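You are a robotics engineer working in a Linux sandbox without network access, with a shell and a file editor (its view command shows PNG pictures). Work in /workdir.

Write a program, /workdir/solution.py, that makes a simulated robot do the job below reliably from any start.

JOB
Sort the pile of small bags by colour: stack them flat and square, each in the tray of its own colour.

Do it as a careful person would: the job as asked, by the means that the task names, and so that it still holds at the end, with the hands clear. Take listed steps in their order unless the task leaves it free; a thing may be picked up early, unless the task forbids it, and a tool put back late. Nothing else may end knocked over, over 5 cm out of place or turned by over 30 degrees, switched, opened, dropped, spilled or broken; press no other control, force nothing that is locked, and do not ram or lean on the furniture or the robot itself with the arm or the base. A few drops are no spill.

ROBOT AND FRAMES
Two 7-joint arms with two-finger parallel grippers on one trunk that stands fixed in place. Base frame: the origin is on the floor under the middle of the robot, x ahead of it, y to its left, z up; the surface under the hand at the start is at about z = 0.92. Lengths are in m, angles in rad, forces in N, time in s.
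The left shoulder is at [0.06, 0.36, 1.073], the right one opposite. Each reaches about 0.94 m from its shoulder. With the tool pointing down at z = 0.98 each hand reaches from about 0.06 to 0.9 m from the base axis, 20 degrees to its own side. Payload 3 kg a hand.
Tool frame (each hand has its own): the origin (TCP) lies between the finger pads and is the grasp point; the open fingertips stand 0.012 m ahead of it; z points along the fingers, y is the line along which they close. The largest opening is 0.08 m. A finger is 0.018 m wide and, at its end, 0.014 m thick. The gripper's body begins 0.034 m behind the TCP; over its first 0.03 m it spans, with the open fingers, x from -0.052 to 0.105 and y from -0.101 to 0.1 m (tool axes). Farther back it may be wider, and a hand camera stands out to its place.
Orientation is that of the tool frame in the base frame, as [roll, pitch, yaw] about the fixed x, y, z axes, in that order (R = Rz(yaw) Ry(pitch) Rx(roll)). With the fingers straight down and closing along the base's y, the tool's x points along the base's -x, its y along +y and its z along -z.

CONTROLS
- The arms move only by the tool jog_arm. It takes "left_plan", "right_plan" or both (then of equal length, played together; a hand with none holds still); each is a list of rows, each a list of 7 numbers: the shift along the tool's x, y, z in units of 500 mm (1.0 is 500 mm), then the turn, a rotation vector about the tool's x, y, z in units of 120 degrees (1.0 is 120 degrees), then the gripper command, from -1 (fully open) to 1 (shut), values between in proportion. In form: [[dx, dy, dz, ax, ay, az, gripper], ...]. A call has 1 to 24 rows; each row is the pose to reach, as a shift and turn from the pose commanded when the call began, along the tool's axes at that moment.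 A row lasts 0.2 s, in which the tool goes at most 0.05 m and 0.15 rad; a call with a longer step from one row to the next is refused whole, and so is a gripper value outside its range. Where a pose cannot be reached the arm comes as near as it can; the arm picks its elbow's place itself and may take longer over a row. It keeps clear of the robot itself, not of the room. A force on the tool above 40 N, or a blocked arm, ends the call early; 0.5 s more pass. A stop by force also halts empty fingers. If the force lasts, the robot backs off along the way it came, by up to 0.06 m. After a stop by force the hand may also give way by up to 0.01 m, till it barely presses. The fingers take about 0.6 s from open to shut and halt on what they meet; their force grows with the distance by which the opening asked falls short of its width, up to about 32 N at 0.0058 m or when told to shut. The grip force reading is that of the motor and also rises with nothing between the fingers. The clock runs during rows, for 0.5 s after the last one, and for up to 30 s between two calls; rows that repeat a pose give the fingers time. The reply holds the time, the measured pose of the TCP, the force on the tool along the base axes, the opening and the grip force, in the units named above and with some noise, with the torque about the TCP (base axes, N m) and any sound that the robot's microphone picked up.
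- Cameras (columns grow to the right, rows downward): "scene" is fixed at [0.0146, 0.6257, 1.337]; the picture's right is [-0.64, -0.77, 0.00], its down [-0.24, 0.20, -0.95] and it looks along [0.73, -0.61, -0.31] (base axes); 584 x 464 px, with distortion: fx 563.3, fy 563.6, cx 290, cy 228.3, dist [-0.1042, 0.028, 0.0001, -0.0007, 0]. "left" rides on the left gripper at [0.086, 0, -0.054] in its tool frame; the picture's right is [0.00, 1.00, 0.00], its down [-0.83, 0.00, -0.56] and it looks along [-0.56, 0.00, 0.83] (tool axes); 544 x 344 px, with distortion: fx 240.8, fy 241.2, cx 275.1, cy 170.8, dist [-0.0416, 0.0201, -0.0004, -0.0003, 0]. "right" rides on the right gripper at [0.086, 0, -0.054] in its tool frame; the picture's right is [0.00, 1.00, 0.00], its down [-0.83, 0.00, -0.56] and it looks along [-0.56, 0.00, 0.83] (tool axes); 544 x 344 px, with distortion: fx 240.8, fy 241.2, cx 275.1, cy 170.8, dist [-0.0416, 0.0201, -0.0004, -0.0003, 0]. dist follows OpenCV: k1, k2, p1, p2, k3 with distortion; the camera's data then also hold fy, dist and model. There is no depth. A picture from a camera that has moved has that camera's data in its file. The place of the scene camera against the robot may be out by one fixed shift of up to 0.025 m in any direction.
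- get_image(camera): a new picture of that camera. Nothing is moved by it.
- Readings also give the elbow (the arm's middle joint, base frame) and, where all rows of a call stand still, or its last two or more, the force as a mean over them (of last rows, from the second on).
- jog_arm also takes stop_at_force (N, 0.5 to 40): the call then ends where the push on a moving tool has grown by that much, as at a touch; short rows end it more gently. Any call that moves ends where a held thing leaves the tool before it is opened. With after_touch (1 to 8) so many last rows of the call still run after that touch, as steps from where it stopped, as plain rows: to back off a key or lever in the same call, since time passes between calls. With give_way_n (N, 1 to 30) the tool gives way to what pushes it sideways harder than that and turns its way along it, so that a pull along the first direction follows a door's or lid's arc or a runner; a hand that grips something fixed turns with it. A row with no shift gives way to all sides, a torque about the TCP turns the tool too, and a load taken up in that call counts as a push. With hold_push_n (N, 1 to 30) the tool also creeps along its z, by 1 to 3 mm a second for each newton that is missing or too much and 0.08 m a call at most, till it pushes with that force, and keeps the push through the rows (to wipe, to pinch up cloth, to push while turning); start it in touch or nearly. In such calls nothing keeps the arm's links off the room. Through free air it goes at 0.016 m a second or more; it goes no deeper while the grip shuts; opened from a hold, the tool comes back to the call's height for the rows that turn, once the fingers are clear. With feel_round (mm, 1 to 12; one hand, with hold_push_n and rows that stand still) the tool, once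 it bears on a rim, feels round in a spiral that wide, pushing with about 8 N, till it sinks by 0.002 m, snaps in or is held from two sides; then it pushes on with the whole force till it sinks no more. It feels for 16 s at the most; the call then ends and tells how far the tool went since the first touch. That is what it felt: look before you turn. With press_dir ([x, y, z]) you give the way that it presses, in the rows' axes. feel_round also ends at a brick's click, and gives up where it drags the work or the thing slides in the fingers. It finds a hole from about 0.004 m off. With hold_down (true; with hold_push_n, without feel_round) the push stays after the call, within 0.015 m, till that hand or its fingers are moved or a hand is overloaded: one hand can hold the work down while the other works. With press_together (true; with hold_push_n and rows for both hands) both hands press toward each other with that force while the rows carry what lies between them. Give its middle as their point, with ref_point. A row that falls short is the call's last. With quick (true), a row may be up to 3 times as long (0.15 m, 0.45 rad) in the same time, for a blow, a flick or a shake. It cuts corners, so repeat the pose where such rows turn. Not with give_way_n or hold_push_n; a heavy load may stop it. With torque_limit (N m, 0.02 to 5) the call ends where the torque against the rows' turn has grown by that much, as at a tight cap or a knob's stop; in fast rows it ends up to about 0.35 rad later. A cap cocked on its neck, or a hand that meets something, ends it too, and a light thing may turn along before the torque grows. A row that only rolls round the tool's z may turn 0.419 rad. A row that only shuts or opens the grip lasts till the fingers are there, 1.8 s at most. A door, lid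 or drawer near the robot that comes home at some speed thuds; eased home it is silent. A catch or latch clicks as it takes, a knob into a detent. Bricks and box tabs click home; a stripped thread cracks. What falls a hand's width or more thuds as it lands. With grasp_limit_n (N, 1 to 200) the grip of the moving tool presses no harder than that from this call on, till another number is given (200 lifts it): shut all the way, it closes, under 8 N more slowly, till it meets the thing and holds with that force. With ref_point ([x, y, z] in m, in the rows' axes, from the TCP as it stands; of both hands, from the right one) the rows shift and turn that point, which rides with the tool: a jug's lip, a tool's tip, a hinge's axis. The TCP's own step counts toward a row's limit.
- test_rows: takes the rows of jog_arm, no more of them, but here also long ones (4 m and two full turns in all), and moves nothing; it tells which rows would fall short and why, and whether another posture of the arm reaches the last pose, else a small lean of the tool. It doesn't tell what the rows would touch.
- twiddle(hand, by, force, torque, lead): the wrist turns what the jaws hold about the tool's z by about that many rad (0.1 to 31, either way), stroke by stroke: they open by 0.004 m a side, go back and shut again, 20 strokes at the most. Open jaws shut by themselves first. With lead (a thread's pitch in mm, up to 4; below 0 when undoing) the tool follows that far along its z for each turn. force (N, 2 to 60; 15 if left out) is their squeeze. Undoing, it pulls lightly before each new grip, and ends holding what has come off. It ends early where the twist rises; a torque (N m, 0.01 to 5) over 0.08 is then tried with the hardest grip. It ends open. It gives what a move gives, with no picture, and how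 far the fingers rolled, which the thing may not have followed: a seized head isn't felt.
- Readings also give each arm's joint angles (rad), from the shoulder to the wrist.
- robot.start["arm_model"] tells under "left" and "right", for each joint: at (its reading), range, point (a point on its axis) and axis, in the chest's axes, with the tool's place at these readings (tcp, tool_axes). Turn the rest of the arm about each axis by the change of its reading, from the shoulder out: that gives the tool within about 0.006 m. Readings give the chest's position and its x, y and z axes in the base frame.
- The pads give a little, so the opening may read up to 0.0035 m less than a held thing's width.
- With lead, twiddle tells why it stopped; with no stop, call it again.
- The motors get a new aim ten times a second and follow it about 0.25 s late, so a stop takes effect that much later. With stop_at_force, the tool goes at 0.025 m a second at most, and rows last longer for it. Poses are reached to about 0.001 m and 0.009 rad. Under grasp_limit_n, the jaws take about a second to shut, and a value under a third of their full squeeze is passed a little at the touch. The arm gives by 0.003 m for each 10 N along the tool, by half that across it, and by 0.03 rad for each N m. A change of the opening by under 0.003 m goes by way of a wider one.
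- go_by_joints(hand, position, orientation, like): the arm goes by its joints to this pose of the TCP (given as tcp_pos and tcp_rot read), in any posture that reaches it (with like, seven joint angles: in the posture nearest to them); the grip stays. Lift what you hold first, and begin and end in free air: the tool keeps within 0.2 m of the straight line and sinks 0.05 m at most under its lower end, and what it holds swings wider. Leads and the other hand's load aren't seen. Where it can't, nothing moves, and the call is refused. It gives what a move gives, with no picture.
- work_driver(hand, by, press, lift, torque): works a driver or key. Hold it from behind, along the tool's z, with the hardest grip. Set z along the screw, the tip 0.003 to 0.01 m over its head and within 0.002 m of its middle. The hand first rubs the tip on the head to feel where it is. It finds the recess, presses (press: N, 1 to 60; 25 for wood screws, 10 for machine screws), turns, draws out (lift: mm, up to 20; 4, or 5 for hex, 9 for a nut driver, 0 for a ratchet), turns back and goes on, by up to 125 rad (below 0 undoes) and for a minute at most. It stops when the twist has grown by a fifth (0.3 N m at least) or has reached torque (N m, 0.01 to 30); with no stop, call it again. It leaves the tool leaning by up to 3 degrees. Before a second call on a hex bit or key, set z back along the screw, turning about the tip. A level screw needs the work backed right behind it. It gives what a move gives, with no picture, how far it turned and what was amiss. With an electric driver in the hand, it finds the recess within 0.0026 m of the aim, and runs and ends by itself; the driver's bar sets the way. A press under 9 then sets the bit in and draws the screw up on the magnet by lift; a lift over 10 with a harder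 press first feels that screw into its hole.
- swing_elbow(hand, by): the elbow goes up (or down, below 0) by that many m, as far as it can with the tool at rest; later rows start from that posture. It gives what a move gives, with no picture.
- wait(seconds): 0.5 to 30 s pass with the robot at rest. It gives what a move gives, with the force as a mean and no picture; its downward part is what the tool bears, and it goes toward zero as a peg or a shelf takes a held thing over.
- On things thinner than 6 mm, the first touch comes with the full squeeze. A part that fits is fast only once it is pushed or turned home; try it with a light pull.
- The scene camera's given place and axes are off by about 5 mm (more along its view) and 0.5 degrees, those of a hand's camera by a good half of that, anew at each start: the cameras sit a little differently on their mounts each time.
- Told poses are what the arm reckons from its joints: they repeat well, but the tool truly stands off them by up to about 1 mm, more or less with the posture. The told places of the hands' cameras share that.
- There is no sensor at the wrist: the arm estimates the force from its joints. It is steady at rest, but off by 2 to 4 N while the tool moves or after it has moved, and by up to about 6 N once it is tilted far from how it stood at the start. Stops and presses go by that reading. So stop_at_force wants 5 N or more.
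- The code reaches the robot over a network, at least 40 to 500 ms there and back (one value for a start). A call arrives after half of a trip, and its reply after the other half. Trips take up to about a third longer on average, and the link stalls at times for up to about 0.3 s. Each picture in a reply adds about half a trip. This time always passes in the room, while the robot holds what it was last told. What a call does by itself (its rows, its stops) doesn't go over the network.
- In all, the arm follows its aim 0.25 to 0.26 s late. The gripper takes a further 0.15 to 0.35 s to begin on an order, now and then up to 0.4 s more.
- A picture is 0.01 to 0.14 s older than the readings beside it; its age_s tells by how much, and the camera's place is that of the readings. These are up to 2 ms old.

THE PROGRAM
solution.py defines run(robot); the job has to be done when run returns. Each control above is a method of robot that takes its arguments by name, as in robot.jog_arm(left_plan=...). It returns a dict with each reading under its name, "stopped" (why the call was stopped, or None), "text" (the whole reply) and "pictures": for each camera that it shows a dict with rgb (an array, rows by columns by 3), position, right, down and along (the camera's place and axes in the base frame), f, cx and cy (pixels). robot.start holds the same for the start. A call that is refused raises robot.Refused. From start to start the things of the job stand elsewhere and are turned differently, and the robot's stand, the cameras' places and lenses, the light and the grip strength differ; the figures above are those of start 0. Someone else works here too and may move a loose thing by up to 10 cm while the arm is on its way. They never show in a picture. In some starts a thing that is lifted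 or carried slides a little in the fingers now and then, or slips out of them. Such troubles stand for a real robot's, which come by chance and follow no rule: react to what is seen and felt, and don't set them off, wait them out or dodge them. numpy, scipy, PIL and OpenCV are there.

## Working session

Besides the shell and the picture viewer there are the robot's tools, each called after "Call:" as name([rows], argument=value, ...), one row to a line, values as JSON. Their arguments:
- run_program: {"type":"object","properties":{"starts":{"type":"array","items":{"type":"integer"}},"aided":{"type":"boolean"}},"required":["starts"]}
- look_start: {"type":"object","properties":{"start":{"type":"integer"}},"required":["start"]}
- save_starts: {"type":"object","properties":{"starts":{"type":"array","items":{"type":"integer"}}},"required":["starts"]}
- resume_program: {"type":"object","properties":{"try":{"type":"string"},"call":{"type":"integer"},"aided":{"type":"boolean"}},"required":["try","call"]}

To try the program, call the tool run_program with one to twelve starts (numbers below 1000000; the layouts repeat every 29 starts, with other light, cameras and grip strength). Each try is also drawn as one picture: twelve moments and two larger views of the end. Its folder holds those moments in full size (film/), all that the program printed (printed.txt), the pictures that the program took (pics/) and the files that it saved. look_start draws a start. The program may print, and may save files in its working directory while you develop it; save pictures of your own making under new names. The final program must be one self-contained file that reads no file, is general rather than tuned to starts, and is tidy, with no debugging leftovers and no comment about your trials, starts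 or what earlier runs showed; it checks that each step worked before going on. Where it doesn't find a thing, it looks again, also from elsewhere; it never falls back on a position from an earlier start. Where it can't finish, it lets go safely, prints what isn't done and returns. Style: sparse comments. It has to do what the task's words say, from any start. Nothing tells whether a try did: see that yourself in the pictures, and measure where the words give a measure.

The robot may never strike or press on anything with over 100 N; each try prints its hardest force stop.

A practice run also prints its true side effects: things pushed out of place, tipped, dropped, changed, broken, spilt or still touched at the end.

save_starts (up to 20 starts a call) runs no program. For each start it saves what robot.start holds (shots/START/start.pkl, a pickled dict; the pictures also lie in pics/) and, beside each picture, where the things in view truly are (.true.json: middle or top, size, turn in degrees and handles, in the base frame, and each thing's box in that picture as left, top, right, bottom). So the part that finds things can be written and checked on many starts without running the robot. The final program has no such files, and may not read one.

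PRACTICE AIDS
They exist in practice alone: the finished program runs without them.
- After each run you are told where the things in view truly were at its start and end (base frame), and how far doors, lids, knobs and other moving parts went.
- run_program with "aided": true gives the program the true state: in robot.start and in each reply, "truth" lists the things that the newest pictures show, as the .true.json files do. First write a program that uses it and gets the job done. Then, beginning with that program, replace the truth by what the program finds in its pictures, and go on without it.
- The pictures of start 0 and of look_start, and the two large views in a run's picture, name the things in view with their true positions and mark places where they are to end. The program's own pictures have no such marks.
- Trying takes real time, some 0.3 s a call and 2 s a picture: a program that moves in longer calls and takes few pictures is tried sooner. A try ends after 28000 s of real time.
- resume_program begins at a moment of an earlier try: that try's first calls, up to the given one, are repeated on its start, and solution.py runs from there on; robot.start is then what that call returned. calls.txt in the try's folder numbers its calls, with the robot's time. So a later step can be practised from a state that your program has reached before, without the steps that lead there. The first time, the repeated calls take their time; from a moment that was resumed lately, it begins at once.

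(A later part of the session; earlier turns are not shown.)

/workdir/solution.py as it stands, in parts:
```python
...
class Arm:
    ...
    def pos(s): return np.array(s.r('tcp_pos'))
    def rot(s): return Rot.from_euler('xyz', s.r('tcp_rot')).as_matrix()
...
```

```bash
cd /workdir; cat > motion.py <<'E'
import numpy as np
from scipy.spatial.transform import Rotation

UP = np.array([0.0, 0.0, 1.0])
OPEN, SHUT = 0.08, 0.0
TIP = 0.012


def heading(yaw):
    return np.array([np.cos(yaw), np.sin(yaw), 0.0])


def at(point, z):
    return np.array([point[0], point[1], z])


class Hand:
    """One arm. It works with the fingers closing along a bag's length and the camera on its outer side."""

    def __init__(self, side, start):
        self.side = side
        self.sign = 1 if side == 'left' else -1
        self.read(start)
        self.aim = (self.pos, self.rot, OPEN)
        joints = np.array(start['arm_model'][side]['point']) + start['chest position']
        self.shoulder = joints[0]

    def read(self, reply):
        self.pos = np.array(reply[self.side + '_tcp_pos'])
        self.rot = Rotation.from_euler('xyz', reply[self.side + '_tcp_rot']).as_matrix()
        self.gap = reply[self.side + '_finger_gap']

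    def outward(self, yaw):
        return self.sign * heading(yaw + np.pi / 2)

    def frame(self, yaw, tilt):
        z = heading(yaw) * np.sin(np.radians(tilt)) - UP * np.cos(np.radians(tilt))
        x = self.outward(yaw)
        return np.c_[x, np.cross(z, x), z]

    def slack(self, pos, rot):
        """How far the arm is from full stretch at this pose."""
        arm = pos - 0.207 * rot[:, 2] - self.shoulder
        along = arm @ rot[:, 2]
        return 0.719 - np.hypot(along, np.linalg.norm(arm - along * rot[:, 2]) - 0.088)

    def poses(self, way, step):
        out = []
        p0, r0, g0 = self.aim
        for p, r, g, least in way:
            p, r, g = (p0 if p is None else p), (r0 if r is None else r), (g0 if g is None else g)
            turn = Rotation.from_matrix(r0.T @ r).as_rotvec()
            n = int(np.ceil(max(np.linalg.norm(p - p0) / step, np.linalg.norm(turn) / 0.14, least)))
            for t in np.arange(1, n + 1) / n:
                out.append((p0 + t * (p - p0), r0 @ Rotation.from_rotvec(t * turn).as_matrix(), g))
            p0, r0, g0 = p, r, g
        return out

    def row(self, pose):
        p0, r0, _ = self.aim
        shift = r0.T @ (pose[0] - p0) / 0.5
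        turn = Rotation.from_matrix(r0.T @ pose[1]).as_rotvec() / np.radians(120)
        return [float(v) for v in (*shift, *turn, 1 - 2 * pose[2] / OPEN)]


def to(pos=None, rot=None, gap=None, rows=1):
    return pos, rot, gap, rows
E
cat > e8.py <<'E'
import time, pickle
_log = open('log.txt', 'w', buffering=1)
def log(*a): _log.write(' '.join(map(str, a)) + '\n')
def bags(rep): return sorted([t for t in rep['truth'] if 'bag' in t['name']], key=lambda t: t['centre'][2])
def bagpose(b):
    o = np.array(b['own_corners']); v = o[2] - o[1] + o[3] - o[0]
    return o.mean(0), np.arctan2(v[1], v[0])
def rel(b, p, yaw):
    c, y = bagpose(b)
    d = Rotation.from_euler('z', -yaw).apply(c - np.array(p))
    return 'dx %.1f dy %.1f yaw %.1f top %.3f' % (d[0]*1e3, d[1]*1e3, (np.degrees(y - yaw) + 90) % 180 - 90, b['top_z'])

class Job:
    def __init__(self, robot):
        self.robot = robot
        self.left, self.right = Hand('left', robot.start), Hand('right', robot.start)
        self.shots = []
        self.trays = {}
        self.note(robot.start)
    def note(self, rep):
        for t in rep['truth']:
            if 'tray' in t['name']:
                new = np.array(t['centre']), np.radians((t['yaw'] + 180) % 180 - 90)
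                col = t['name'].split()[0]
                if col in self.trays and np.linalg.norm(new[0] - self.trays[col][0]) > 0.002: log('TRAY MOVED', col, self.trays[col], new, rep['time'])
                self.trays[col] = new
    def move(self, ways, step=0.048, **kw):
        plans = {h: h.poses(w, step) for h, w in ways.items()}
        n = max(map(len, plans.values()))
        plans = {h: p + p[-1:] * (n - len(p)) for h, p in plans.items()}
        for i in range(0, n, 24):
            rep = self.robot.jog_arm(**{h.side + '_plan': [h.row(q) for q in p[i:i + 24]] for h, p in plans.items()}, **kw)
            self.time = rep['time']
            for h in (self.left, self.right): h.read(rep)
            first = rep['text'].split('time:')[0].strip()
            extra = [l for l in rep['text'].splitlines() if 'sound' in l or 'heard' in l or 'short' in l]
            if first or extra: log('   TEXT', first[:300], extra)
            for h, p in plans.items():
                h.aim = p[i:i + 24][-1]
                off = np.linalg.norm(h.pos - h.aim[0])
                if off > 0.003: log('   OFF', h.side, np.round(h.pos - h.aim[0], 3), rep[h.side + '_joint angles'])
                if rep['stopped']: h.aim = (h.pos, h.rot, h.aim[2])
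            if rep['stopped']:
                log('   STOP', rep['stopped']); return False
        return True
    def look(self, hand, tag):
        rep = self.robot.get_image(camera=hand.side)
        self.note(rep)
        pickle.dump(dict(tag=tag, side=hand.side, pic=rep['pictures'][hand.side], truth=rep['truth'], pos=hand.pos, rot=hand.rot, gap=hand.gap), open('shot%03d.pkl' % len(self.shots), 'wb'))
        self.shots.append(tag)
        return rep
    def park(self, h): return [to(np.array([0.40, h.sign * 0.46, 1.2]), h.frame(0, 0), OPEN)]
    def lip(self, h, E, yaw, tilt, gap, depth=0.015):
        R = h.frame(yaw, tilt)
        return E + (depth - TIP) * R[:, 2] + gap / 2 * h.sign * R[:, 1], R, gap

def run(robot):
    t0 = time.time()
    J = Job(robot); L, Rr = J.left, J.right
    rng = np.random.default_rng(int(robot.start['left_tcp_pos'][0] * 1e4))
    J.move({h: [to(np.array([0.40, h.pos[1], 1.26])), to(np.array([0.40, h.sign * 0.46, 1.2]), h.frame(0, 0))] for h in (L, Rr)})
    known = bags(robot.start)
    c, yaw = bagpose(known[-1]); col = known[-1]['name'].split()[1]
    count = dict(red=0, green=0, blue=0)
    prev = None
    for k in range(13):
        tc, ty = J.trays[col]
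        def slack(h): return min(h.slack(at(tc + 0.05 * heading(ty), 1.13), h.frame(ty, 52)), h.slack(at(c - 0.12 * heading(yaw), 0.97), h.frame(yaw, 30)), h.slack(at(c, 0.97), h.frame(yaw, 0)) + 0.02)
        A = prev if prev is not None and slack(prev) > 0.025 else max((L, Rr), key=slack)
        Dg = A if A.slack(at(c + 0.012 * heading(yaw), 0.98), A.frame(yaw, 0)) > 0.012 else (L if A is Rr else Rr)
        log('==', col, A.side, Dg.side, 'slack %.3f' % slack(A), 't', J.time, 'real', round(time.time() - t0))
        def come(h, pos, rot, gap=OPEN):
            ways = {h: [to(pos, rot, gap)]}
            if prev is not None and prev is not h:
                ways[prev] = J.park(prev); ways[h] = [to(rows=4)] + ways[h]
            J.move(ways)
        come(Dg, at(c + 0.025 * Dg.outward(yaw), c[2] + 0.14), Dg.frame(yaw, 0)); prev = Dg
        r = J.look(Dg, 'pile')
        pile = [b for b in bags(r) if np.hypot(*(bagpose(b)[0] - c)[:2]) < 0.12]
        if not pile: log('no pile'); break
        c1, yaw = bagpose(pile[-1]); col = pile[-1]['name'].split()[1]
        if np.linalg.norm(c1 - c) > 0.004: log('PILE MOVED', c1 - c)
        c = c1; u = heading(yaw); zb = c[2] + 0.0008
        depth = float(rng.choice([-0.001, 0, 0.001, 0.002, 0.003]))
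        g = 0.05
        for attempt in range(3):
            p = c + 0.012 * u; z = zb + TIP - depth
            E = at(c - 0.128 * u, zb - 0.003)
            way = [to(at(p, z + 0.02), Dg.frame(yaw, 0), OPEN), to(at(p, z + 0.003)), to(at(p, z), rows=2), to(at(p - 0.028 * u, z), rows=4), to(at(p - 0.028 * u, z + 0.015))]
            if Dg is A: J.move({A: way + [to(*J.lip(A, E - 0.02 * u + 0.02 * UP, yaw, 30, g))]})
            else:
                J.move({Dg: way + [to(at(p, z + 0.12))]}); prev = Dg
                come(A, *J.lip(A, E - 0.02 * u + 0.08 * UP, yaw, 30, g)); prev = A
                J.move({A: [to(*J.lip(A, E - 0.02 * u + 0.02 * UP, yaw, 30, g))]})
            r = J.look(A, 'edge')
            now = [b for b in bags(r) if np.hypot(*(bagpose(b)[0] - c)[:2]) < 0.12]
            sh = []
            for b in now[::-1]:
                o = min(pile, key=lambda q: abs(q['centre'][2] - b['centre'][2]) + (q['name'] != b['name']))
                sh.append(round((bagpose(b)[0] - bagpose(o)[0]) @ u * 1e3))
            log('   depth', depth, 'shifts', sh, 'droop', [round(q[2] - zb, 4) for q in now[-1]['own_corners'][:2]])
            if sh[0] < -15 or Dg is not A: break
            depth += 0.001
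        b = now[-1]; c, yaw = bagpose(b); u = heading(yaw); E = np.mean(b['own_corners'][:2], 0)
        dp = 0.015 if E[2] > 0.952 else 0.013
        J.move({A: [to(*J.lip(A, E - 0.012 * u, yaw, 30, g, dp), rows=2), to(*J.lip(A, E + 0.003 * u, yaw, 30, g, dp), rows=2), to(*J.lip(A, E + 0.008 * u + 0.022 * UP, yaw, 45, g, dp), rows=3), to(), to(gap=SHUT), to()]})
        log('   gap', A.gap)
        ok = J.move({A: [to(at(c - 0.04 * u, zb + 0.12), A.frame(yaw, 48)), to(at(c, zb + 0.2), A.frame(yaw, 50))]})
        r = J.look(A, 'lifted'); log('   gap', A.gap)
        if A.gap < 0.001: log('LOST'); break
        tc, ty = J.trays[col]; v = heading(ty)
        floor = 0.924 + 0.002 * count[col]
        far = at(tc + 0.1 * v, floor)
        way = [to(far - 0.052 * v + 0.215 * UP, A.frame(ty, 52)), to(rows=2), to(far - 0.05 * v + 0.184 * UP, A.frame(ty, 52), rows=2)]
        way += [to(far - d * v + h * UP, A.frame(ty, t)) for h, t, d in [(0.178, 50, 0.066), (0.17, 48, 0.086), (0.155, 45, 0.11), (0.13, 42, 0.134), (0.10, 36, 0.153), (0.072, 30, 0.167)]]
        if not J.move({A: way}, step=0.04) or A.gap < 0.001: log('LOST on the way', A.gap); J.look(A, 'lost'); robot.get_image(camera='scene'); break
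        r = J.look(A, 'laid')
        mine = max(bags(r), key=lambda b: b['top_z'] * (b['centre'][0] > tc[0] - 0.1))
        log('   far corners', [np.round((np.array(q) - far) * 1e3).tolist() for q in mine['own_corners'][2:]])
        J.move({A: [to(gap=OPEN), to(A.aim[0] - 0.03 * v + 0.01 * UP, rows=2), to(at(tc - 0.08 * v + 0.025 * A.outward(ty), 1.09), A.frame(ty, 20))]})
        r = J.look(A, 'tray'); count[col] += 1
        there = [b for b in bags(r) if np.hypot(*(bagpose(b)[0] - tc)[:2]) < 0.1]
        for b in there[::-1][:2]: log('   ', b['name'], rel(b, tc, ty))
        prev = A
        if len(now) == 1: break
        c, yaw = bagpose(now[-2]); col = now[-2]['name'].split()[1]
    J.move({prev: J.park(prev)})
    log('end t', J.time, 'real', time.time() - t0)
E
cat motion.py e8.py > solution.py; python3 -c "import solution"; rm -f log.txt
```

```text
(no output)
```

Call:
run_program(starts=[14,27,25,1], aided=true)

```text
start 14: the program ran to its end; ended at 99 s after 50 calls; force stops 0; side effects: flask tipped; flask was pushed out of place; flask/cap was dropped, not set down; picture: runs/012_start14/film.png
truly, at the start (base frame, m): small blue bag middle [0.578, 0.276, 0.951], its own corners [[0.484, 0.369, 0.95], [0.457, 0.221, 0.95], [0.654, 0.186, 0.95], [0.681, 0.333, 0.95]], 100% lying open; small blue bag middle [0.579, 0.286, 0.957], its own corners [[0.486, 0.38, 0.957], [0.457, 0.233, 0.956], [0.653, 0.194, 0.956], [0.682, 0.342, 0.956]], 100% lying open; small blue bag middle [0.576, 0.273, 0.959], its own corners [[0.489, 0.374, 0.959], [0.451, 0.229, 0.958], [0.644, 0.177, 0.958], [0.683, 0.322, 0.958]], 100% lying open; small blue bag middle [0.579, 0.274, 0.967], its own corners [[0.49, 0.373, 0.967], [0.454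, 0.228, 0.966], [0.648, 0.179, 0.966], [0.685, 0.325, 0.966]], 100% lying open; small red bag middle [0.578, 0.289, 0.953], its own corners [[0.478, 0.377, 0.952], [0.46, 0.228, 0.952], [0.659, 0.203, 0.952], [0.677, 0.352, 0.952]], 100% lying open; small red bag middle [0.581, 0.284, 0.961], its own corners [[0.489, 0.379, 0.961], [0.459, 0.232, 0.96], [0.656, 0.193, 0.96], [0.685, 0.34, 0.96]], 100% lying open; small red bag middle [0.581, 0.287, 0.965], its own corners [[0.489, 0.382, 0.964], [0.459, 0.235, 0.965], [0.655, 0.195, 0.964], [0.685, 0.342, 0.964]], 100% lying open; small red bag middle [0.576, 0.274, 0.971], its own corners [[0.491, 0.375, 0.971], [0.451, 0.231, 0.971], [0.643, 0.177, 0.97], [0.683, 0.322, 0.97]], 100% lying open; small green bag middle [0.575, 0.277, 0.955], its own corners [[0.476, 0.365, 0.954], [0.458, 0.216, 0.954], [0.656, 0.192, 0.954], [0.674, 0.341, 0.954]], 100% lying open; small green bag middle [0.578, 0.274, 0.963], its own corners [[0.478, 0.36, 0.963], [0.461, 0.211, 0.962], [0.66, 0.189, 0.962], [0.677, 0.338, 0.962]], 100% lying open; small green bag middle [0.583, 0.283, 0.969], its own corners [[0.496, 0.384, 0.969], [0.458, 0.239, 0.969], [0.651, 0.188, 0.968], [0.69, 0.332, 0.968]], 100% lying open; blue tray middle [0.827, 0.126, 0.928], turned -90.0 degrees; red tray middle [0.838, -0.068, 0.928], turned -90.0 degrees; green tray middle [0.827, 0.313, 0.928], turned -90.0 degrees; flask cup middle [0.7, -0.23, 1.152], turned -70.0 degrees; vacuum flask middle [0.7, -0.23, 1.046], turned -70.0 degrees
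truly, at the end (base frame, m): small blue bag middle [0.595, 0.273, 0.95], its own corners [[0.502, 0.368, 0.951], [0.473, 0.22, 0.951], [0.67, 0.182, 0.948], [0.698, 0.33, 0.948]], 100% lying open; small blue bag middle [0.599, 0.283, 0.957], its own corners [[0.507, 0.379, 0.957], [0.476, 0.232, 0.957], [0.671, 0.19, 0.954], [0.703, 0.337, 0.954]], 100% lying open; small blue bag middle [0.604, 0.27, 0.958], its own corners [[0.518, 0.371, 0.959], [0.478, 0.226, 0.959], [0.671, 0.174, 0.956], [0.71, 0.319, 0.955]], 100% lying open; small blue bag middle [0.843, 0.303, 0.925], its own corners [[0.733, 0.377, 0.925], [0.734, 0.228, 0.928], [0.934, 0.229, 0.925], [0.933, 0.379, 0.925]], 100% lying open; small red bag middle [0.597, 0.286, 0.952], its own corners [[0.498, 0.375, 0.953], [0.478, 0.227, 0.953], [0.676, 0.199, 0.95], [0.696, 0.348, 0.95]], 100% lying open; small red bag middle [0.617, 0.282, 0.96], its own corners [[0.524, 0.376, 0.961], [0.495, 0.229, 0.961], [0.691, 0.191, 0.957], [0.72, 0.338, 0.956]], 100% lying open; small red bag middle [0.845, -0.059, 0.927], its own corners [[0.735, 0.015, 0.927], [0.736, -0.135, 0.927], [0.935, -0.134, 0.927], [0.935, 0.016, 0.927]], 100% lying open; small red bag middle [0.853, -0.069, 0.925], its own corners [[0.745, 0.008, 0.925], [0.743, -0.142, 0.925], [0.943, -0.145, 0.925], [0.945, 0.005, 0.925]], 100% lying open; small green bag middle [0.594, 0.274, 0.955], its own corners [[0.495, 0.363, 0.955], [0.475, 0.214, 0.955], [0.674, 0.188, 0.952], [0.694, 0.336, 0.952]], 100% lying open; small green bag middle [0.62, 0.272, 0.962], its own corners [[0.518, 0.356, 0.963], [0.505, 0.207, 0.963], [0.704, 0.189, 0.958], [0.717, 0.339, 0.959]], 100% lying open; small green bag middle [0.843, 0.313, 0.927], its own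 corners [[0.734, 0.39, 0.927], [0.732, 0.24, 0.928], [0.932, 0.237, 0.927], [0.934, 0.387, 0.927]], 100% lying open; blue tray middle [0.827, 0.126, 0.928], turned -90.0 degrees; red tray middle [0.838, -0.068, 0.928], turned -90.0 degrees; green tray middle [0.827, 0.313, 0.928], turned -90.0 degrees; red memory card middle [0.564, 0.505, 0.944], turned -90.0 degrees; flask cup middle [0.521, -0.382, 0.956], turned -45.0 degrees

start 27: the program ran to its end; ended at 176 s after 81 calls; force stops 0; side effects: flask tipped; flask was pushed out of place; flask/cap was dropped, not set down; picture: runs/012_start27/film.png
truly, at the start (base frame, m): small blue bag middle [0.52, 0.117, 0.951], its own corners [[0.465, 0.238, 0.95], [0.387, 0.11, 0.95], [0.558, 0.006, 0.95], [0.636, 0.134, 0.95]], 100% lying open; small blue bag middle [0.524, 0.126, 0.957], its own corners [[0.471, 0.248, 0.957], [0.391, 0.121, 0.956], [0.561, 0.015, 0.956], [0.64, 0.141, 0.956]], 100% lying open; small blue bag middle [0.516, 0.116, 0.959], its own corners [[0.472, 0.241, 0.959], [0.384, 0.119, 0.958], [0.546, 0.002, 0.958], [0.634, 0.123, 0.958]], 100% lying open; small blue bag middle [0.519, 0.116, 0.967], its own corners [[0.473, 0.24, 0.967], [0.387, 0.117, 0.966], [0.551, 0.002, 0.966], [0.637, 0.125, 0.966]], 100% lying open; small red bag middle [0.524, 0.13, 0.953], its own corners [[0.463, 0.247, 0.952], [0.392, 0.115, 0.952], [0.569, 0.021, 0.952], [0.639, 0.153, 0.952]], 100% lying open; small red bag middle [0.526, 0.124, 0.961], its own corners [[0.473, 0.246, 0.961], [0.393, 0.119, 0.96], [0.562, 0.013, 0.96], [0.642, 0.14, 0.96]], 100% lying open; small red bag middle [0.526, 0.127, 0.965], its own corners [[0.474, 0.249, 0.964], [0.393, 0.122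, 0.965], [0.562, 0.015, 0.964], [0.643, 0.141, 0.964]], 100% lying open; small red bag middle [0.517, 0.116, 0.971], its own corners [[0.473, 0.242, 0.971], [0.384, 0.121, 0.971], [0.545, 0.002, 0.97], [0.634, 0.123, 0.97]], 100% lying open; small green bag middle [0.517, 0.12, 0.955], its own corners [[0.456, 0.237, 0.954], [0.386, 0.104, 0.954], [0.563, 0.011, 0.954], [0.632, 0.144, 0.954]], 100% lying open; small green bag middle [0.519, 0.115, 0.963], its own corners [[0.456, 0.232, 0.963], [0.387, 0.099, 0.962], [0.564, 0.007, 0.962], [0.634, 0.14, 0.962]], 100% lying open; small green bag middle [0.527, 0.123, 0.969], its own corners [[0.482, 0.248, 0.969], [0.394, 0.127, 0.969], [0.556, 0.009, 0.968], [0.644, 0.13, 0.968]], 100% lying open; blue tray middle [0.777, 0.026, 0.928], turned -90.0 degrees; red tray middle [0.777, -0.161, 0.928], turned -90.0 degrees; green tray middle [0.777, 0.213, 0.928], turned -90.0 degrees; flask cup middle [0.65, -0.33, 1.152], turned -70.0 degrees; orange battery middle [0.564, 0.405, 0.952], turned -90.0 degrees
truly, at the end (base frame, m): small blue bag middle [0.796, 0.027, 0.927], its own corners [[0.684, 0.099, 0.927], [0.689, -0.051, 0.927], [0.889, -0.045, 0.927], [0.884, 0.105, 0.927]], 100% lying open; small blue bag middle [0.802, 0.04, 0.937], its own corners [[0.69, 0.111, 0.937], [0.696, -0.039, 0.933], [0.896, -0.031, 0.942], [0.889, 0.119, 0.943]], 100% lying open; small blue bag middle [0.801, 0.027, 0.938], its own corners [[0.693, 0.105, 0.938], [0.689, -0.044, 0.935], [0.889, -0.05, 0.942], [0.893, 0.1, 0.944]], 100% lying open; small blue bag middle [0.79, 0.026, 0.925], its own corners [[0.681, 0.101, 0.925], [0.68, -0.049, 0.925], [0.88, -0.049, 0.925], [0.881, 0.101, 0.925]], 100% lying open; small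 red bag middle [0.8, 0.043, 0.932], its own corners [[0.682, 0.105, 0.932], [0.7, -0.044, 0.929], [0.898, -0.02, 0.938], [0.88, 0.128, 0.939]], 100% lying open; small red bag middle [0.792, -0.16, 0.929], its own corners [[0.683, -0.085, 0.929], [0.682, -0.235, 0.929], [0.882, -0.235, 0.929], [0.883, -0.085, 0.929]], 100% lying open; small red bag middle [0.791, -0.161, 0.927], its own corners [[0.68, -0.087, 0.927], [0.682, -0.237, 0.927], [0.882, -0.235, 0.927], [0.88, -0.085, 0.927]], 100% lying open; small red bag middle [0.792, -0.161, 0.925], its own corners [[0.683, -0.085, 0.925], [0.682, -0.235, 0.925], [0.882, -0.237, 0.925], [0.883, -0.087, 0.925]], 100% lying open; small green bag middle [0.8, 0.031, 0.934], its own corners [[0.683, 0.092, 0.933], [0.701, -0.056, 0.931], [0.899, -0.033, 0.94], [0.881, 0.116, 0.94]], 100% lying open; small green bag middle [0.791, 0.213, 0.927], its own corners [[0.681, 0.288, 0.927], [0.681, 0.138, 0.927], [0.881, 0.139, 0.927], [0.881, 0.289, 0.927]], 100% lying open; small green bag middle [0.791, 0.213, 0.925], its own corners [[0.682, 0.289, 0.925], [0.68, 0.139, 0.925], [0.88, 0.137, 0.925], [0.882, 0.287, 0.925]], 100% lying open; blue tray middle [0.777, 0.026, 0.928], turned -90.0 degrees; red tray middle [0.777, -0.161, 0.928], turned -90.0 degrees; green tray middle [0.777, 0.213, 0.928], turned -90.0 degrees; flask cup middle [0.347, -0.319, 0.956], turned -49.0 degrees; red memory card middle [0.514, 0.405, 0.944], turned -90.0 degrees

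start 25: the program ran to its end; ended at 56 s after 26 calls; force stops 0; side effects: flask tipped; flask was pushed out of place; flask/cap was dropped, not set down; picture: runs/012_start25/film.png
truly, at the start (base frame, m): small blue bag middle [0.546, 0.017, 0.951], its own corners [[0.414, 0.013, 0.95], [0.502, -0.108, 0.95], [0.664, 0.01, 0.95], [0.575, 0.131, 0.95]], 100% lying open; small blue bag middle [0.54, 0.025, 0.957], its own corners [[0.407, 0.023, 0.957], [0.494, -0.1, 0.956], [0.657, 0.016, 0.956], [0.57, 0.138, 0.956]], 100% lying open; small blue bag middle [0.546, 0.014, 0.959], its own corners [[0.414, 0.02, 0.959], [0.492, -0.108, 0.958], [0.663, -0.003, 0.958], [0.584, 0.125, 0.958]], 100% lying open; small blue bag middle [0.548, 0.016, 0.967], its own corners [[0.415, 0.021, 0.967], [0.496, -0.106, 0.966], [0.664, 0.002, 0.966], [0.584, 0.128, 0.966]], 100% lying open; small red bag middle [0.536, 0.026, 0.953], its own corners [[0.404, 0.014, 0.952], [0.5, -0.101, 0.952], [0.654, 0.026, 0.952], [0.559, 0.141, 0.952]], 100% lying open; small red bag middle [0.542, 0.025, 0.961], its own corners [[0.409, 0.023, 0.961], [0.496, -0.099, 0.96], [0.659, 0.016, 0.96], [0.573, 0.139, 0.96]], 100% lying open; small red bag middle [0.54, 0.027, 0.965], its own corners [[0.407, 0.025, 0.964], [0.493, -0.097, 0.965], [0.657, 0.017, 0.964], [0.571, 0.14, 0.964]], 100% lying open; small red bag middle [0.546, 0.014, 0.971], its own corners [[0.414, 0.022, 0.971], [0.491, -0.106, 0.971], [0.662, -0.003, 0.97], [0.585, 0.125, 0.97]], 100% lying open; small green bag middle [0.543, 0.016, 0.955], its own corners [[0.411, 0.004, 0.954], [0.507, -0.112, 0.954], [0.661, 0.016, 0.954], [0.565, 0.132, 0.954]], 100% lying open; small green bag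 middle [0.548, 0.016, 0.963], its own corners [[0.416, 0.003, 0.963], [0.512, -0.112, 0.962], [0.665, 0.016, 0.962], [0.569, 0.131, 0.962]], 100% lying open; small green bag middle [0.544, 0.026, 0.969], its own corners [[0.411, 0.033, 0.969], [0.489, -0.095, 0.969], [0.66, 0.009, 0.968], [0.582, 0.137, 0.968]], 100% lying open; blue tray middle [0.827, 0.026, 0.928], turned -90.0 degrees; red tray middle [0.826, -0.171, 0.928], turned -91.0 degrees; green tray middle [0.827, 0.213, 0.928], turned -90.0 degrees; flask cup middle [0.7, -0.33, 1.152], turned -70.0 degrees; vacuum flask middle [0.7, -0.33, 1.046], turned -70.0 degrees
truly, at the end (base frame, m): small blue bag middle [0.848, 0.013, 0.928], its own corners [[0.738, 0.088, 0.925], [0.739, -0.061, 0.937], [0.939, -0.06, 0.937], [0.938, 0.089, 0.925]], 100% lying open; small blue bag middle [0.847, 0.025, 0.935], its own corners [[0.735, 0.097, 0.931], [0.739, -0.052, 0.941], [0.939, -0.047, 0.943], [0.935, 0.103, 0.934]], 100% lying open; small blue bag middle [0.837, -0.172, 0.925], its own corners [[0.73, -0.094, 0.925], [0.726, -0.244, 0.925], [0.926, -0.249, 0.925], [0.93, -0.099, 0.925]], 100% lying open; small blue bag middle [0.855, -0.173, 0.936], its own corners [[0.749, -0.093, 0.938], [0.742, -0.243, 0.935], [0.942, -0.252, 0.941], [0.949, -0.102, 0.943]], 100% lying open; small red bag middle [0.849, 0.028, 0.93], its own corners [[0.733, 0.092, 0.927], [0.747, -0.057, 0.938], [0.946, -0.038, 0.939], [0.932, 0.111, 0.928]], 100% lying open; small red bag middle [0.847, -0.159, 0.929], its own corners [[0.735, -0.087, 0.93], [0.739, -0.237, 0.927], [0.938, -0.232, 0.927], [0.935, -0.083, 0.938]], 100% lying open; small red bag middle [0.855, -0.161, 0.935], its own corners [[0.746, -0.085, 0.937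], [0.745, -0.234, 0.933], [0.944, -0.237, 0.94], [0.946, -0.087, 0.941]], 100% lying open; small red bag middle [0.846, -0.173, 0.94], its own corners [[0.742, -0.091, 0.942], [0.732, -0.24, 0.939], [0.931, -0.254, 0.944], [0.941, -0.104, 0.947]], 100% lying open; small green bag middle [0.85, 0.016, 0.933], its own corners [[0.733, 0.079, 0.929], [0.749, -0.069, 0.942], [0.948, -0.048, 0.942], [0.932, 0.1, 0.932]], 100% lying open; small green bag middle [0.854, -0.175, 0.932], its own corners [[0.74, -0.107, 0.93], [0.751, -0.256, 0.937], [0.949, -0.243, 0.939], [0.939, -0.093, 0.939]], 100% lying open; small green bag middle [0.855, -0.162, 0.939], its own corners [[0.75, -0.081, 0.941], [0.742, -0.231, 0.936], [0.941, -0.242, 0.943], [0.95, -0.092, 0.946]], 100% lying open; blue tray middle [0.827, 0.026, 0.928], turned -90.0 degrees; red tray middle [0.826, -0.171, 0.928], turned -91.0 degrees; green tray middle [0.827, 0.213, 0.928], turned -90.0 degrees; flask cup middle [0.519, -0.486, 0.956], turned -44.0 degrees; grey lid middle [0.56, 0.495, 0.931], turned -90.0 degrees

start 1: the program ran to its end; ended at 105 s after 59 calls; force stops 0; side effects: flask tipped; flask was pushed out of place; picture: runs/012_start1/film.png
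truly, at the start (base frame, m): small blue bag middle [0.588, -0.08, 0.951], its own corners [[0.499, 0.018, 0.95], [0.464, -0.127, 0.95], [0.659, -0.174, 0.95], [0.693, -0.028, 0.95]], 100% lying open; small blue bag middle [0.589, -0.07, 0.957], its own corners [[0.502, 0.03, 0.957], [0.465, -0.116, 0.956], [0.659, -0.165, 0.956], [0.696, -0.02, 0.956]], 100% lying open; small blue bag middle [0.585, -0.082, 0.959], its own corners [[0.505, 0.023, 0.959], [0.458, -0.12, 0.958], [0.648, -0.182, 0.958], [0.695, -0.039, 0.958]], 100% lying open; small blue bag middle [0.588, -0.082, 0.967], its own corners [[0.506, 0.022, 0.967], [0.462, -0.121, 0.966], [0.653, -0.18, 0.966], [0.697, -0.036, 0.966]], 100% lying open; small red bag middle [0.588, -0.067, 0.953], its own corners [[0.494, 0.026, 0.952], [0.467, -0.121, 0.952], [0.664, -0.156, 0.952], [0.691, -0.009, 0.952]], 100% lying open; small red bag middle [0.592, -0.071, 0.961], its own corners [[0.504, 0.028, 0.961], [0.467, -0.117, 0.96], [0.661, -0.166, 0.96], [0.698, -0.021, 0.96]], 100% lying open; small red bag middle [0.591, -0.069, 0.965], its own corners [[0.504, 0.031, 0.964], [0.466, -0.114, 0.965], [0.66, -0.164, 0.964], [0.698, -0.019, 0.964]], 100% lying open; small red bag middle [0.586, -0.082, 0.971], its own corners [[0.506, 0.024, 0.971], [0.458, -0.118, 0.971], [0.648, -0.182, 0.97], [0.695, -0.039, 0.97]], 100% lying open; small green bag middle [0.585, -0.078, 0.955], its own corners [[0.49, 0.014, 0.954], [0.464, -0.133, 0.954], [0.661, -0.168, 0.954], [0.687, -0.02, 0.954]], 100% lying open; small green bag middle [0.588, -0.082, 0.963], its own corners [[0.492, 0.01, 0.963], [0.467, -0.138, 0.962], [0.664, -0.171, 0.962], [0.69, -0.023, 0.962]], 100% lying open; small green bag middle [0.593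, -0.072, 0.969], its own corners [[0.512, 0.033, 0.969], [0.466, -0.11, 0.969], [0.656, -0.172, 0.968], [0.702, -0.029, 0.968]], 100% lying open; blue tray middle [0.827, -0.074, 0.928], turned -90.0 degrees; red tray middle [0.822, -0.272, 0.928], turned -89.0 degrees; green tray middle [0.827, 0.113, 0.928], turned -90.0 degrees; flask cup middle [0.7, -0.43, 1.152], turned -70.0 degrees; red memory card middle [0.564, 0.305, 0.944], turned -90.0 degrees
truly, at the end (base frame, m): small blue bag middle [0.587, -0.08, 0.951], its own corners [[0.498, 0.019, 0.95], [0.463, -0.127, 0.95], [0.657, -0.174, 0.95], [0.692, -0.028, 0.95]], 100% lying open; small blue bag middle [0.588, -0.07, 0.957], its own corners [[0.501, 0.03, 0.957], [0.463, -0.115, 0.957], [0.657, -0.165, 0.957], [0.694, -0.02, 0.957]], 100% lying open; small blue bag middle [0.584, -0.082, 0.959], its own corners [[0.503, 0.023, 0.959], [0.457, -0.119, 0.958], [0.647, -0.181, 0.959], [0.693, -0.039, 0.959]], 100% lying open; small blue bag middle [0.842, -0.075, 0.927], its own corners [[0.734, 0.003, 0.927], [0.731, -0.147, 0.927], [0.931, -0.152, 0.927], [0.934, -0.002, 0.927]], 100% lying open; small red bag middle [0.587, -0.066, 0.953], its own corners [[0.493, 0.027, 0.952], [0.466, -0.121, 0.952], [0.663, -0.156, 0.953], [0.69, -0.009, 0.952]], 100% lying open; small red bag middle [0.584, -0.07, 0.961], its own corners [[0.496, 0.029, 0.961], [0.459, -0.116, 0.961], [0.653, -0.165, 0.961], [0.69, -0.02, 0.961]], 100% lying open; small red bag middle [0.842, -0.064, 0.925], its own corners [[0.733, 0.011, 0.925], [0.732, -0.139, 0.925], [0.932, -0.139, 0.925], [0.933, 0.01, 0.925]], 100% lying open; small red bag middle [0.836, -0.271, 0.925], its own corners [[0.725, -0.198, 0.925], [0.728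, -0.348, 0.925], [0.928, -0.344, 0.925], [0.925, -0.194, 0.925]], 100% lying open; small green bag middle [0.584, -0.078, 0.955], its own corners [[0.489, 0.015, 0.954], [0.463, -0.133, 0.954], [0.66, -0.168, 0.955], [0.686, -0.02, 0.955]], 100% lying open; small green bag middle [0.826, 0.088, 0.931], its own corners [[0.715, 0.16, 0.929], [0.719, 0.011, 0.94], [0.919, 0.016, 0.939], [0.915, 0.165, 0.927]], 100% lying open; small green bag middle [0.84, 0.11, 0.925], its own corners [[0.73, 0.185, 0.925], [0.731, 0.035, 0.925], [0.931, 0.036, 0.925], [0.93, 0.186, 0.925]], 100% lying open; blue tray middle [0.827, -0.074, 0.928], turned -90.0 degrees; red tray middle [0.822, -0.272, 0.928], turned -89.0 degrees; green tray middle [0.827, 0.113, 0.928], turned -90.0 degrees; flask cup middle [0.441, -0.509, 0.956], turned 138.0 degrees; vacuum flask middle [0.512, -0.431, 0.957], turned 138.0 degrees
```

```bash
cd /workdir; for d in $(ls -d runs/012*); do echo $d; grep -v '   gap 0.002' $d/log.txt | cut -c1-220; done
```

```text
runs/012_start1
== red right right slack 0.108 t 3.5 real 10
   depth 0.002 shifts [-27, -2, -1, 0, 0, 0, 0, 0, 0, 0, 2] droop [np.float64(-0.0013), np.float64(-0.0023)]
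   far corners [[6.0, -74.0, 1.0], [3.0, 76.0, 1.0]]
    small red bag dx 4.5 dy 0.9 yaw 0.1 top 0.925
== green left left slack 0.068 t 23.4 real 96
   TEXT  ['heard: thud']
   depth -0.001 shifts [-15, 0, 0, 0, 0, 0, 0, 0, 0, 0] droop [np.float64(-0.0013), np.float64(-0.0013)]
   depth 0.0 shifts [-41, 0, 0, 0, 0, 0, 0, 0, 0, 0] droop [np.float64(-0.0043), np.float64(-0.0033)]
   far corners [[4.0, -77.0, 1.0], [3.0, 73.0, 1.0]]
    small green bag dx 3.5 dy -2.5 yaw 0.3 top 0.925
== blue right right slack 0.054 t 47.5 real 195
   depth 0.002 shifts [-28, -24, -6, -3, -2, -1, -1, -1, 0] droop [np.float64(-0.0016), np.float64(-0.0026)]
   far corners [[3.0, -78.0, 3.0], [7.0, 72.0, 3.0]]
    small blue bag dx 5.5 dy -0.5 yaw -1.4 top 0.927
    small red bag dx 5.5 dy 9.7 yaw -0.1 top 0.925
== red right right slack 0.108 t 66.4 real 278
PILE MOVED [ 0.013  -0.02   -0.0015]
   depth 0.0 shifts [-26, -5, 0, 0, 0, 0] droop [np.float64(-0.0023), np.float64(-0.0023)]
   TEXT  ['right hand out of reach, approached as far as the arm can: row 10 (row 10: the arm is stretched; short by 0.037 m and 0.017 rad)']
   OFF right [ 0.083 -0.019  0.145] [0.41, 1.216, 0.909, 0.4, -1.506, 1.023, -0.668]
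   far corners [[-28.0, -94.0, 32.0], [-30.0, 56.0, 31.0]]
   OFF right [ 0.049 -0.018  0.133] [0.258, 0.965, 0.993, 0.661, -1.314, 1.25, -0.709]
    small green bag dx -10.0 dy -25.0 yaw 1.4 top 0.940
    small green bag dx 3.5 dy -2.5 yaw 0.3 top 0.925
== red right right slack 0.108 t 83.2 real 343
   OFF right [ 0.055 -0.015  0.066] [-1.023, 0.497, 1.705, 1.904, -0.826, 1.098, -0.37]
   OFF right [ 0.106 -0.015  0.031] [-0.616, 0.157, 1.285, 2.29, -1.538, 0.733, 0.552]
   depth -0.001 shifts [0, 0, 0, 0, 0] droop [np.float64(-0.0008), np.float64(-0.0008)]
   OFF right [ 0.106 -0.015  0.031] [-0.609, 0.148, 1.274, 2.292, -1.546, 0.721, 0.562]
   depth 0.0 shifts [0, 0, 0, 0, 0] droop [np.float64(-0.0008), np.float64(-0.0008)]
   OFF right [ 0.106 -0.015  0.031] [-0.586, 0.138, 1.248, 2.293, -1.541, 0.716, 0.564]
   depth 0.001 shifts [0, 0, 0, 0, 0] droop [np.float64(-0.0008), np.float64(-0.0008)]
   OFF right [ 0.098 -0.015  0.049] [-0.463, 0.192, 1.133, 2.239, -1.836, 0.902, 0.731]
   gap 0.0
   OFF right [ 0.033 -0.015  0.064] [-0.496, -0.302, 0.967, 2.159, -1.328, 0.518, 0.326]
   gap 0.0
LOST
   OFF right [ 0.024 -0.011 -0.004] [0.29, -0.915, -0.48, 2.552, -0.393, 1.072, -1.525]
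end t 105.0 real 399.6503019332886
runs/012_start14
== red right left slack 0.006 t 4.0 real 11
   depth 0.0 shifts [-28, 0, 0, 0, 0, 0, 0, 0, 0, 0, 0] droop [np.float64(-0.0013), np.float64(-0.0023)]
   gap 0.0019
   gap 0.0019
   far corners [[5.0, -77.0, 1.0], [7.0, 73.0, 1.0]]
    small red bag dx 6.0 dy -0.5 yaw -0.9 top 0.925
== green left left slack 0.107 t 29.6 real 109
   TEXT  ['heard: thud']
   depth 0.002 shifts [-27, -25, -3, -3, 0, 0, 0, 0, 0, 0] droop [np.float64(-0.0013), np.float64(-0.0023)]
   far corners [[6.0, -76.0, 3.0], [6.0, 74.0, 3.0]]
    small green bag dx 6.0 dy 0.5 yaw -0.9 top 0.928
    small blue bag dx 6.5 dy -9.7 yaw 0.4 top 0.928
== blue left left slack 0.072 t 48.8 real 193
PILE MOVED [ 0.024   0.0075 -0.0015]
   depth -0.001 shifts [-15, 0, 0, 0, 0, 0, 0, 0] droop [np.float64(-0.0016), np.float64(-0.0016)]
   depth 0.0 shifts [-42, 0, 0, 0, 0, 0, 0, 0] droop [np.float64(-0.0036), np.float64(-0.0036)]
   gap 0.0019
   gap 0.0019
   TEXT  ['left hand out of reach, approached as far as the arm can: row 13 (row 13: the arm is stretched; short by 0.019 m and 0.0 rad)']
   OFF left [0.101 0.014 0.143] [0.613, 1.086, -0.284, 0.541, -0.281, 0.754, -0.867]
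   far corners [[-7.0, -64.0, 31.0], [-6.0, 86.0, 29.0]]
   OFF left [0.067 0.014 0.132] [0.522, 0.81, 0.014, 0.719, -0.417, 0.995, -0.935]
    small red bag dx -2.7 dy 8.5 yaw 0.3 top 0.927
    small red bag dx 6.0 dy -0.5 yaw -0.9 top 0.925
== green left left slack 0.107 t 70.2 real 281
   OFF left [0.079 0.015 0.061] [0.126, -0.115, -0.044, 2.084, -0.044, 0.791, -1.588]
   OFF left [0.13  0.016 0.022] [-1.761, 0.557, 1.745, 2.512, -2.217, 0.354, 0.141]
   depth -0.001 shifts [-1, -1, -1, 0, 0, 0, 0] droop [np.float64(-0.0036), np.float64(-0.0016)]
   OFF left [0.131 0.016 0.021] [-1.803, 0.401, 1.784, 2.471, -2.3, 0.239, 0.333]
   depth 0.0 shifts [-5, -1, -1, 0, 0, 0, 0] droop [np.float64(-0.0046), np.float64(-0.0026)]
   OFF left [0.131 0.015 0.022] [-1.74, 0.621, 1.73, 2.522, -2.196, 0.405, 0.082]
   depth 0.001 shifts [-5, -1, -1, -1, 0, 0, 0] droop [np.float64(-0.0046), np.float64(-0.0026)]
   OFF left [0.125 0.015 0.039] [-1.604, 0.798, 1.662, 2.463, -2.597, 0.578, 0.305]
   gap 0.0
   OFF left [0.057 0.016 0.054] [-1.888, 0.705, 2.072, 2.337, -2.103, 0.412, -0.014]
   gap 0.0
LOST
   OFF left [ 0.058  0.017 -0.009] [-2.316, 1.108, 2.344, 2.443, -0.826, 1.267, -1.215]
end t 98.5 real 380.0221207141876
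runs/012_start25
== red right right slack 0.085 t 4.0 real 11
   depth 0.002 shifts [-27, -22, -21, -21, -21, -20, -20, -20, -20, -20, -19] droop [np.float64(-0.0023), np.float64(-0.0043)]
   gap 0.0067
   gap 0.0067
   far corners [[5.0, -80.0, 19.0], [15.0, 70.0, 22.0]]
    small red bag dx 10.5 dy -1.1 yaw -2.9 top 0.947
    small green bag dx 19.6 dy 9.8 yaw -2.2 top 0.946
== green left left slack 0.094 t 27.5 real 142
   TEXT  ['heard: thud']
PILE MOVED [-0.00825 -0.00575 -0.0125 ]
   depth 0.002 shifts [-38, -26, -26, -26] droop [np.float64(-0.0151), np.float64(-0.0161)]
   gap 0.0042
   gap 0.0042
   far corners [[12.0, -73.0, 18.0], [7.0, 77.0, 9.0]]
    small blue bag dx 10.0 dy -0.7 yaw 1.6 top 0.943
    small green bag dx 13.5 dy -10.5 yaw 6.0 top 0.942
== green left left slack 0.094 t 51.5 real 249
no pile
end t 56.1 real 261.28113627433777
runs/012_start27
== red right right slack 0.129 t 4.0 real 11
   depth 0.001 shifts [-27, -1, -1, 0, 0, 0, 0, 0, 0, 0, 0] droop [np.float64(-0.0003), np.float64(-0.0013)]
   gap 0.0019
   gap 0.0019
   far corners [[5.0, -76.0, 1.0], [6.0, 74.0, 1.0]]
    small red bag dx 5.5 dy 0.0 yaw -0.6 top 0.925
== green left left slack 0.142 t 27.7 real 106
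   TEXT  ['heard: thud']
   depth 0.002 shifts [-27, -9, -2, -1, -1, -1, 0, -1, -1, -1] droop [np.float64(-0.0013), np.float64(-0.0013)]
   gap 0.0019
   gap 0.0019
   far corners [[3.0, -76.0, 1.0], [5.0, 74.0, 1.0]]
    small green bag dx 4.0 dy -0.0 yaw -0.6 top 0.925
== blue left left slack 0.079 t 49.0 real 193
   depth 0.003 shifts [-27, -13, -12, -12, -11, -11, -11, -12, -12] droop [np.float64(-0.0026), np.float64(-0.0036)]
   gap 0.0019
   gap 0.0019
   far corners [[4.0, -75.0, 1.0], [4.0, 75.0, 1.0]]
    small blue bag dx 3.5 dy 0.0 yaw 0.0 top 0.925
== red right right slack 0.129 t 68.9 real 278
   depth 0.002 shifts [-27, -4, 0, 0, 0, 0, 0, 0] droop [np.float64(-0.0033), np.float64(-0.0033)]
   gap 0.0019
   gap 0.0019
   far corners [[5.0, -74.0, 1.0], [3.0, 76.0, 1.0]]
    small red bag dx 4.0 dy 0.0 yaw 0.6 top 0.927
    small red bag dx 5.5 dy 0.0 yaw -0.6 top 0.925
== green left left slack 0.142 t 92.8 real 370
   depth 0.0 shifts [-26, -7, -5, -5, -5, -5, -5] droop [np.float64(-0.0048), np.float64(-0.0048)]
   gap 0.0019
   gap 0.0019
   far corners [[4.0, -74.0, 1.0], [4.0, 76.0, 1.0]]
    small green bag dx 4.0 dy 0.5 yaw 0.3 top 0.927
    small green bag dx 4.0 dy -0.0 yaw -0.6 top 0.925
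== red right right slack 0.129 t 117.8 real 467
   depth 0.0 shifts [-27, -3, -2, -2, -2, -2] droop [np.float64(-0.0048), np.float64(-0.0048)]
   gap 0.0019
   gap 0.0019
   far corners [[5.0, -74.0, 1.0], [6.0, 76.0, 1.0]]
    small red bag dx 5.5 dy 1.0 yaw 0.0 top 0.929
    small red bag dx 4.0 dy 0.0 yaw 0.6 top 0.927
== blue right right slack 0.054 t 142.8 real 560
   depth 0.003 shifts [-28, -27, -26, -26, -26] droop [np.float64(-0.0106), np.float64(-0.0146)]
   gap 0.0047
   gap 0.0047
   far corners [[11.0, -75.0, 15.0], [13.0, 75.0, 18.0]]
    small blue bag dx 14.0 dy 1.8 yaw -1.6 top 0.944
    small blue bag dx 15.8 dy 14.0 yaw 2.3 top 0.943
== blue right right slack 0.054 t 169.4 real 694
no pile
end t 175.7 real 712.3923318386078
```

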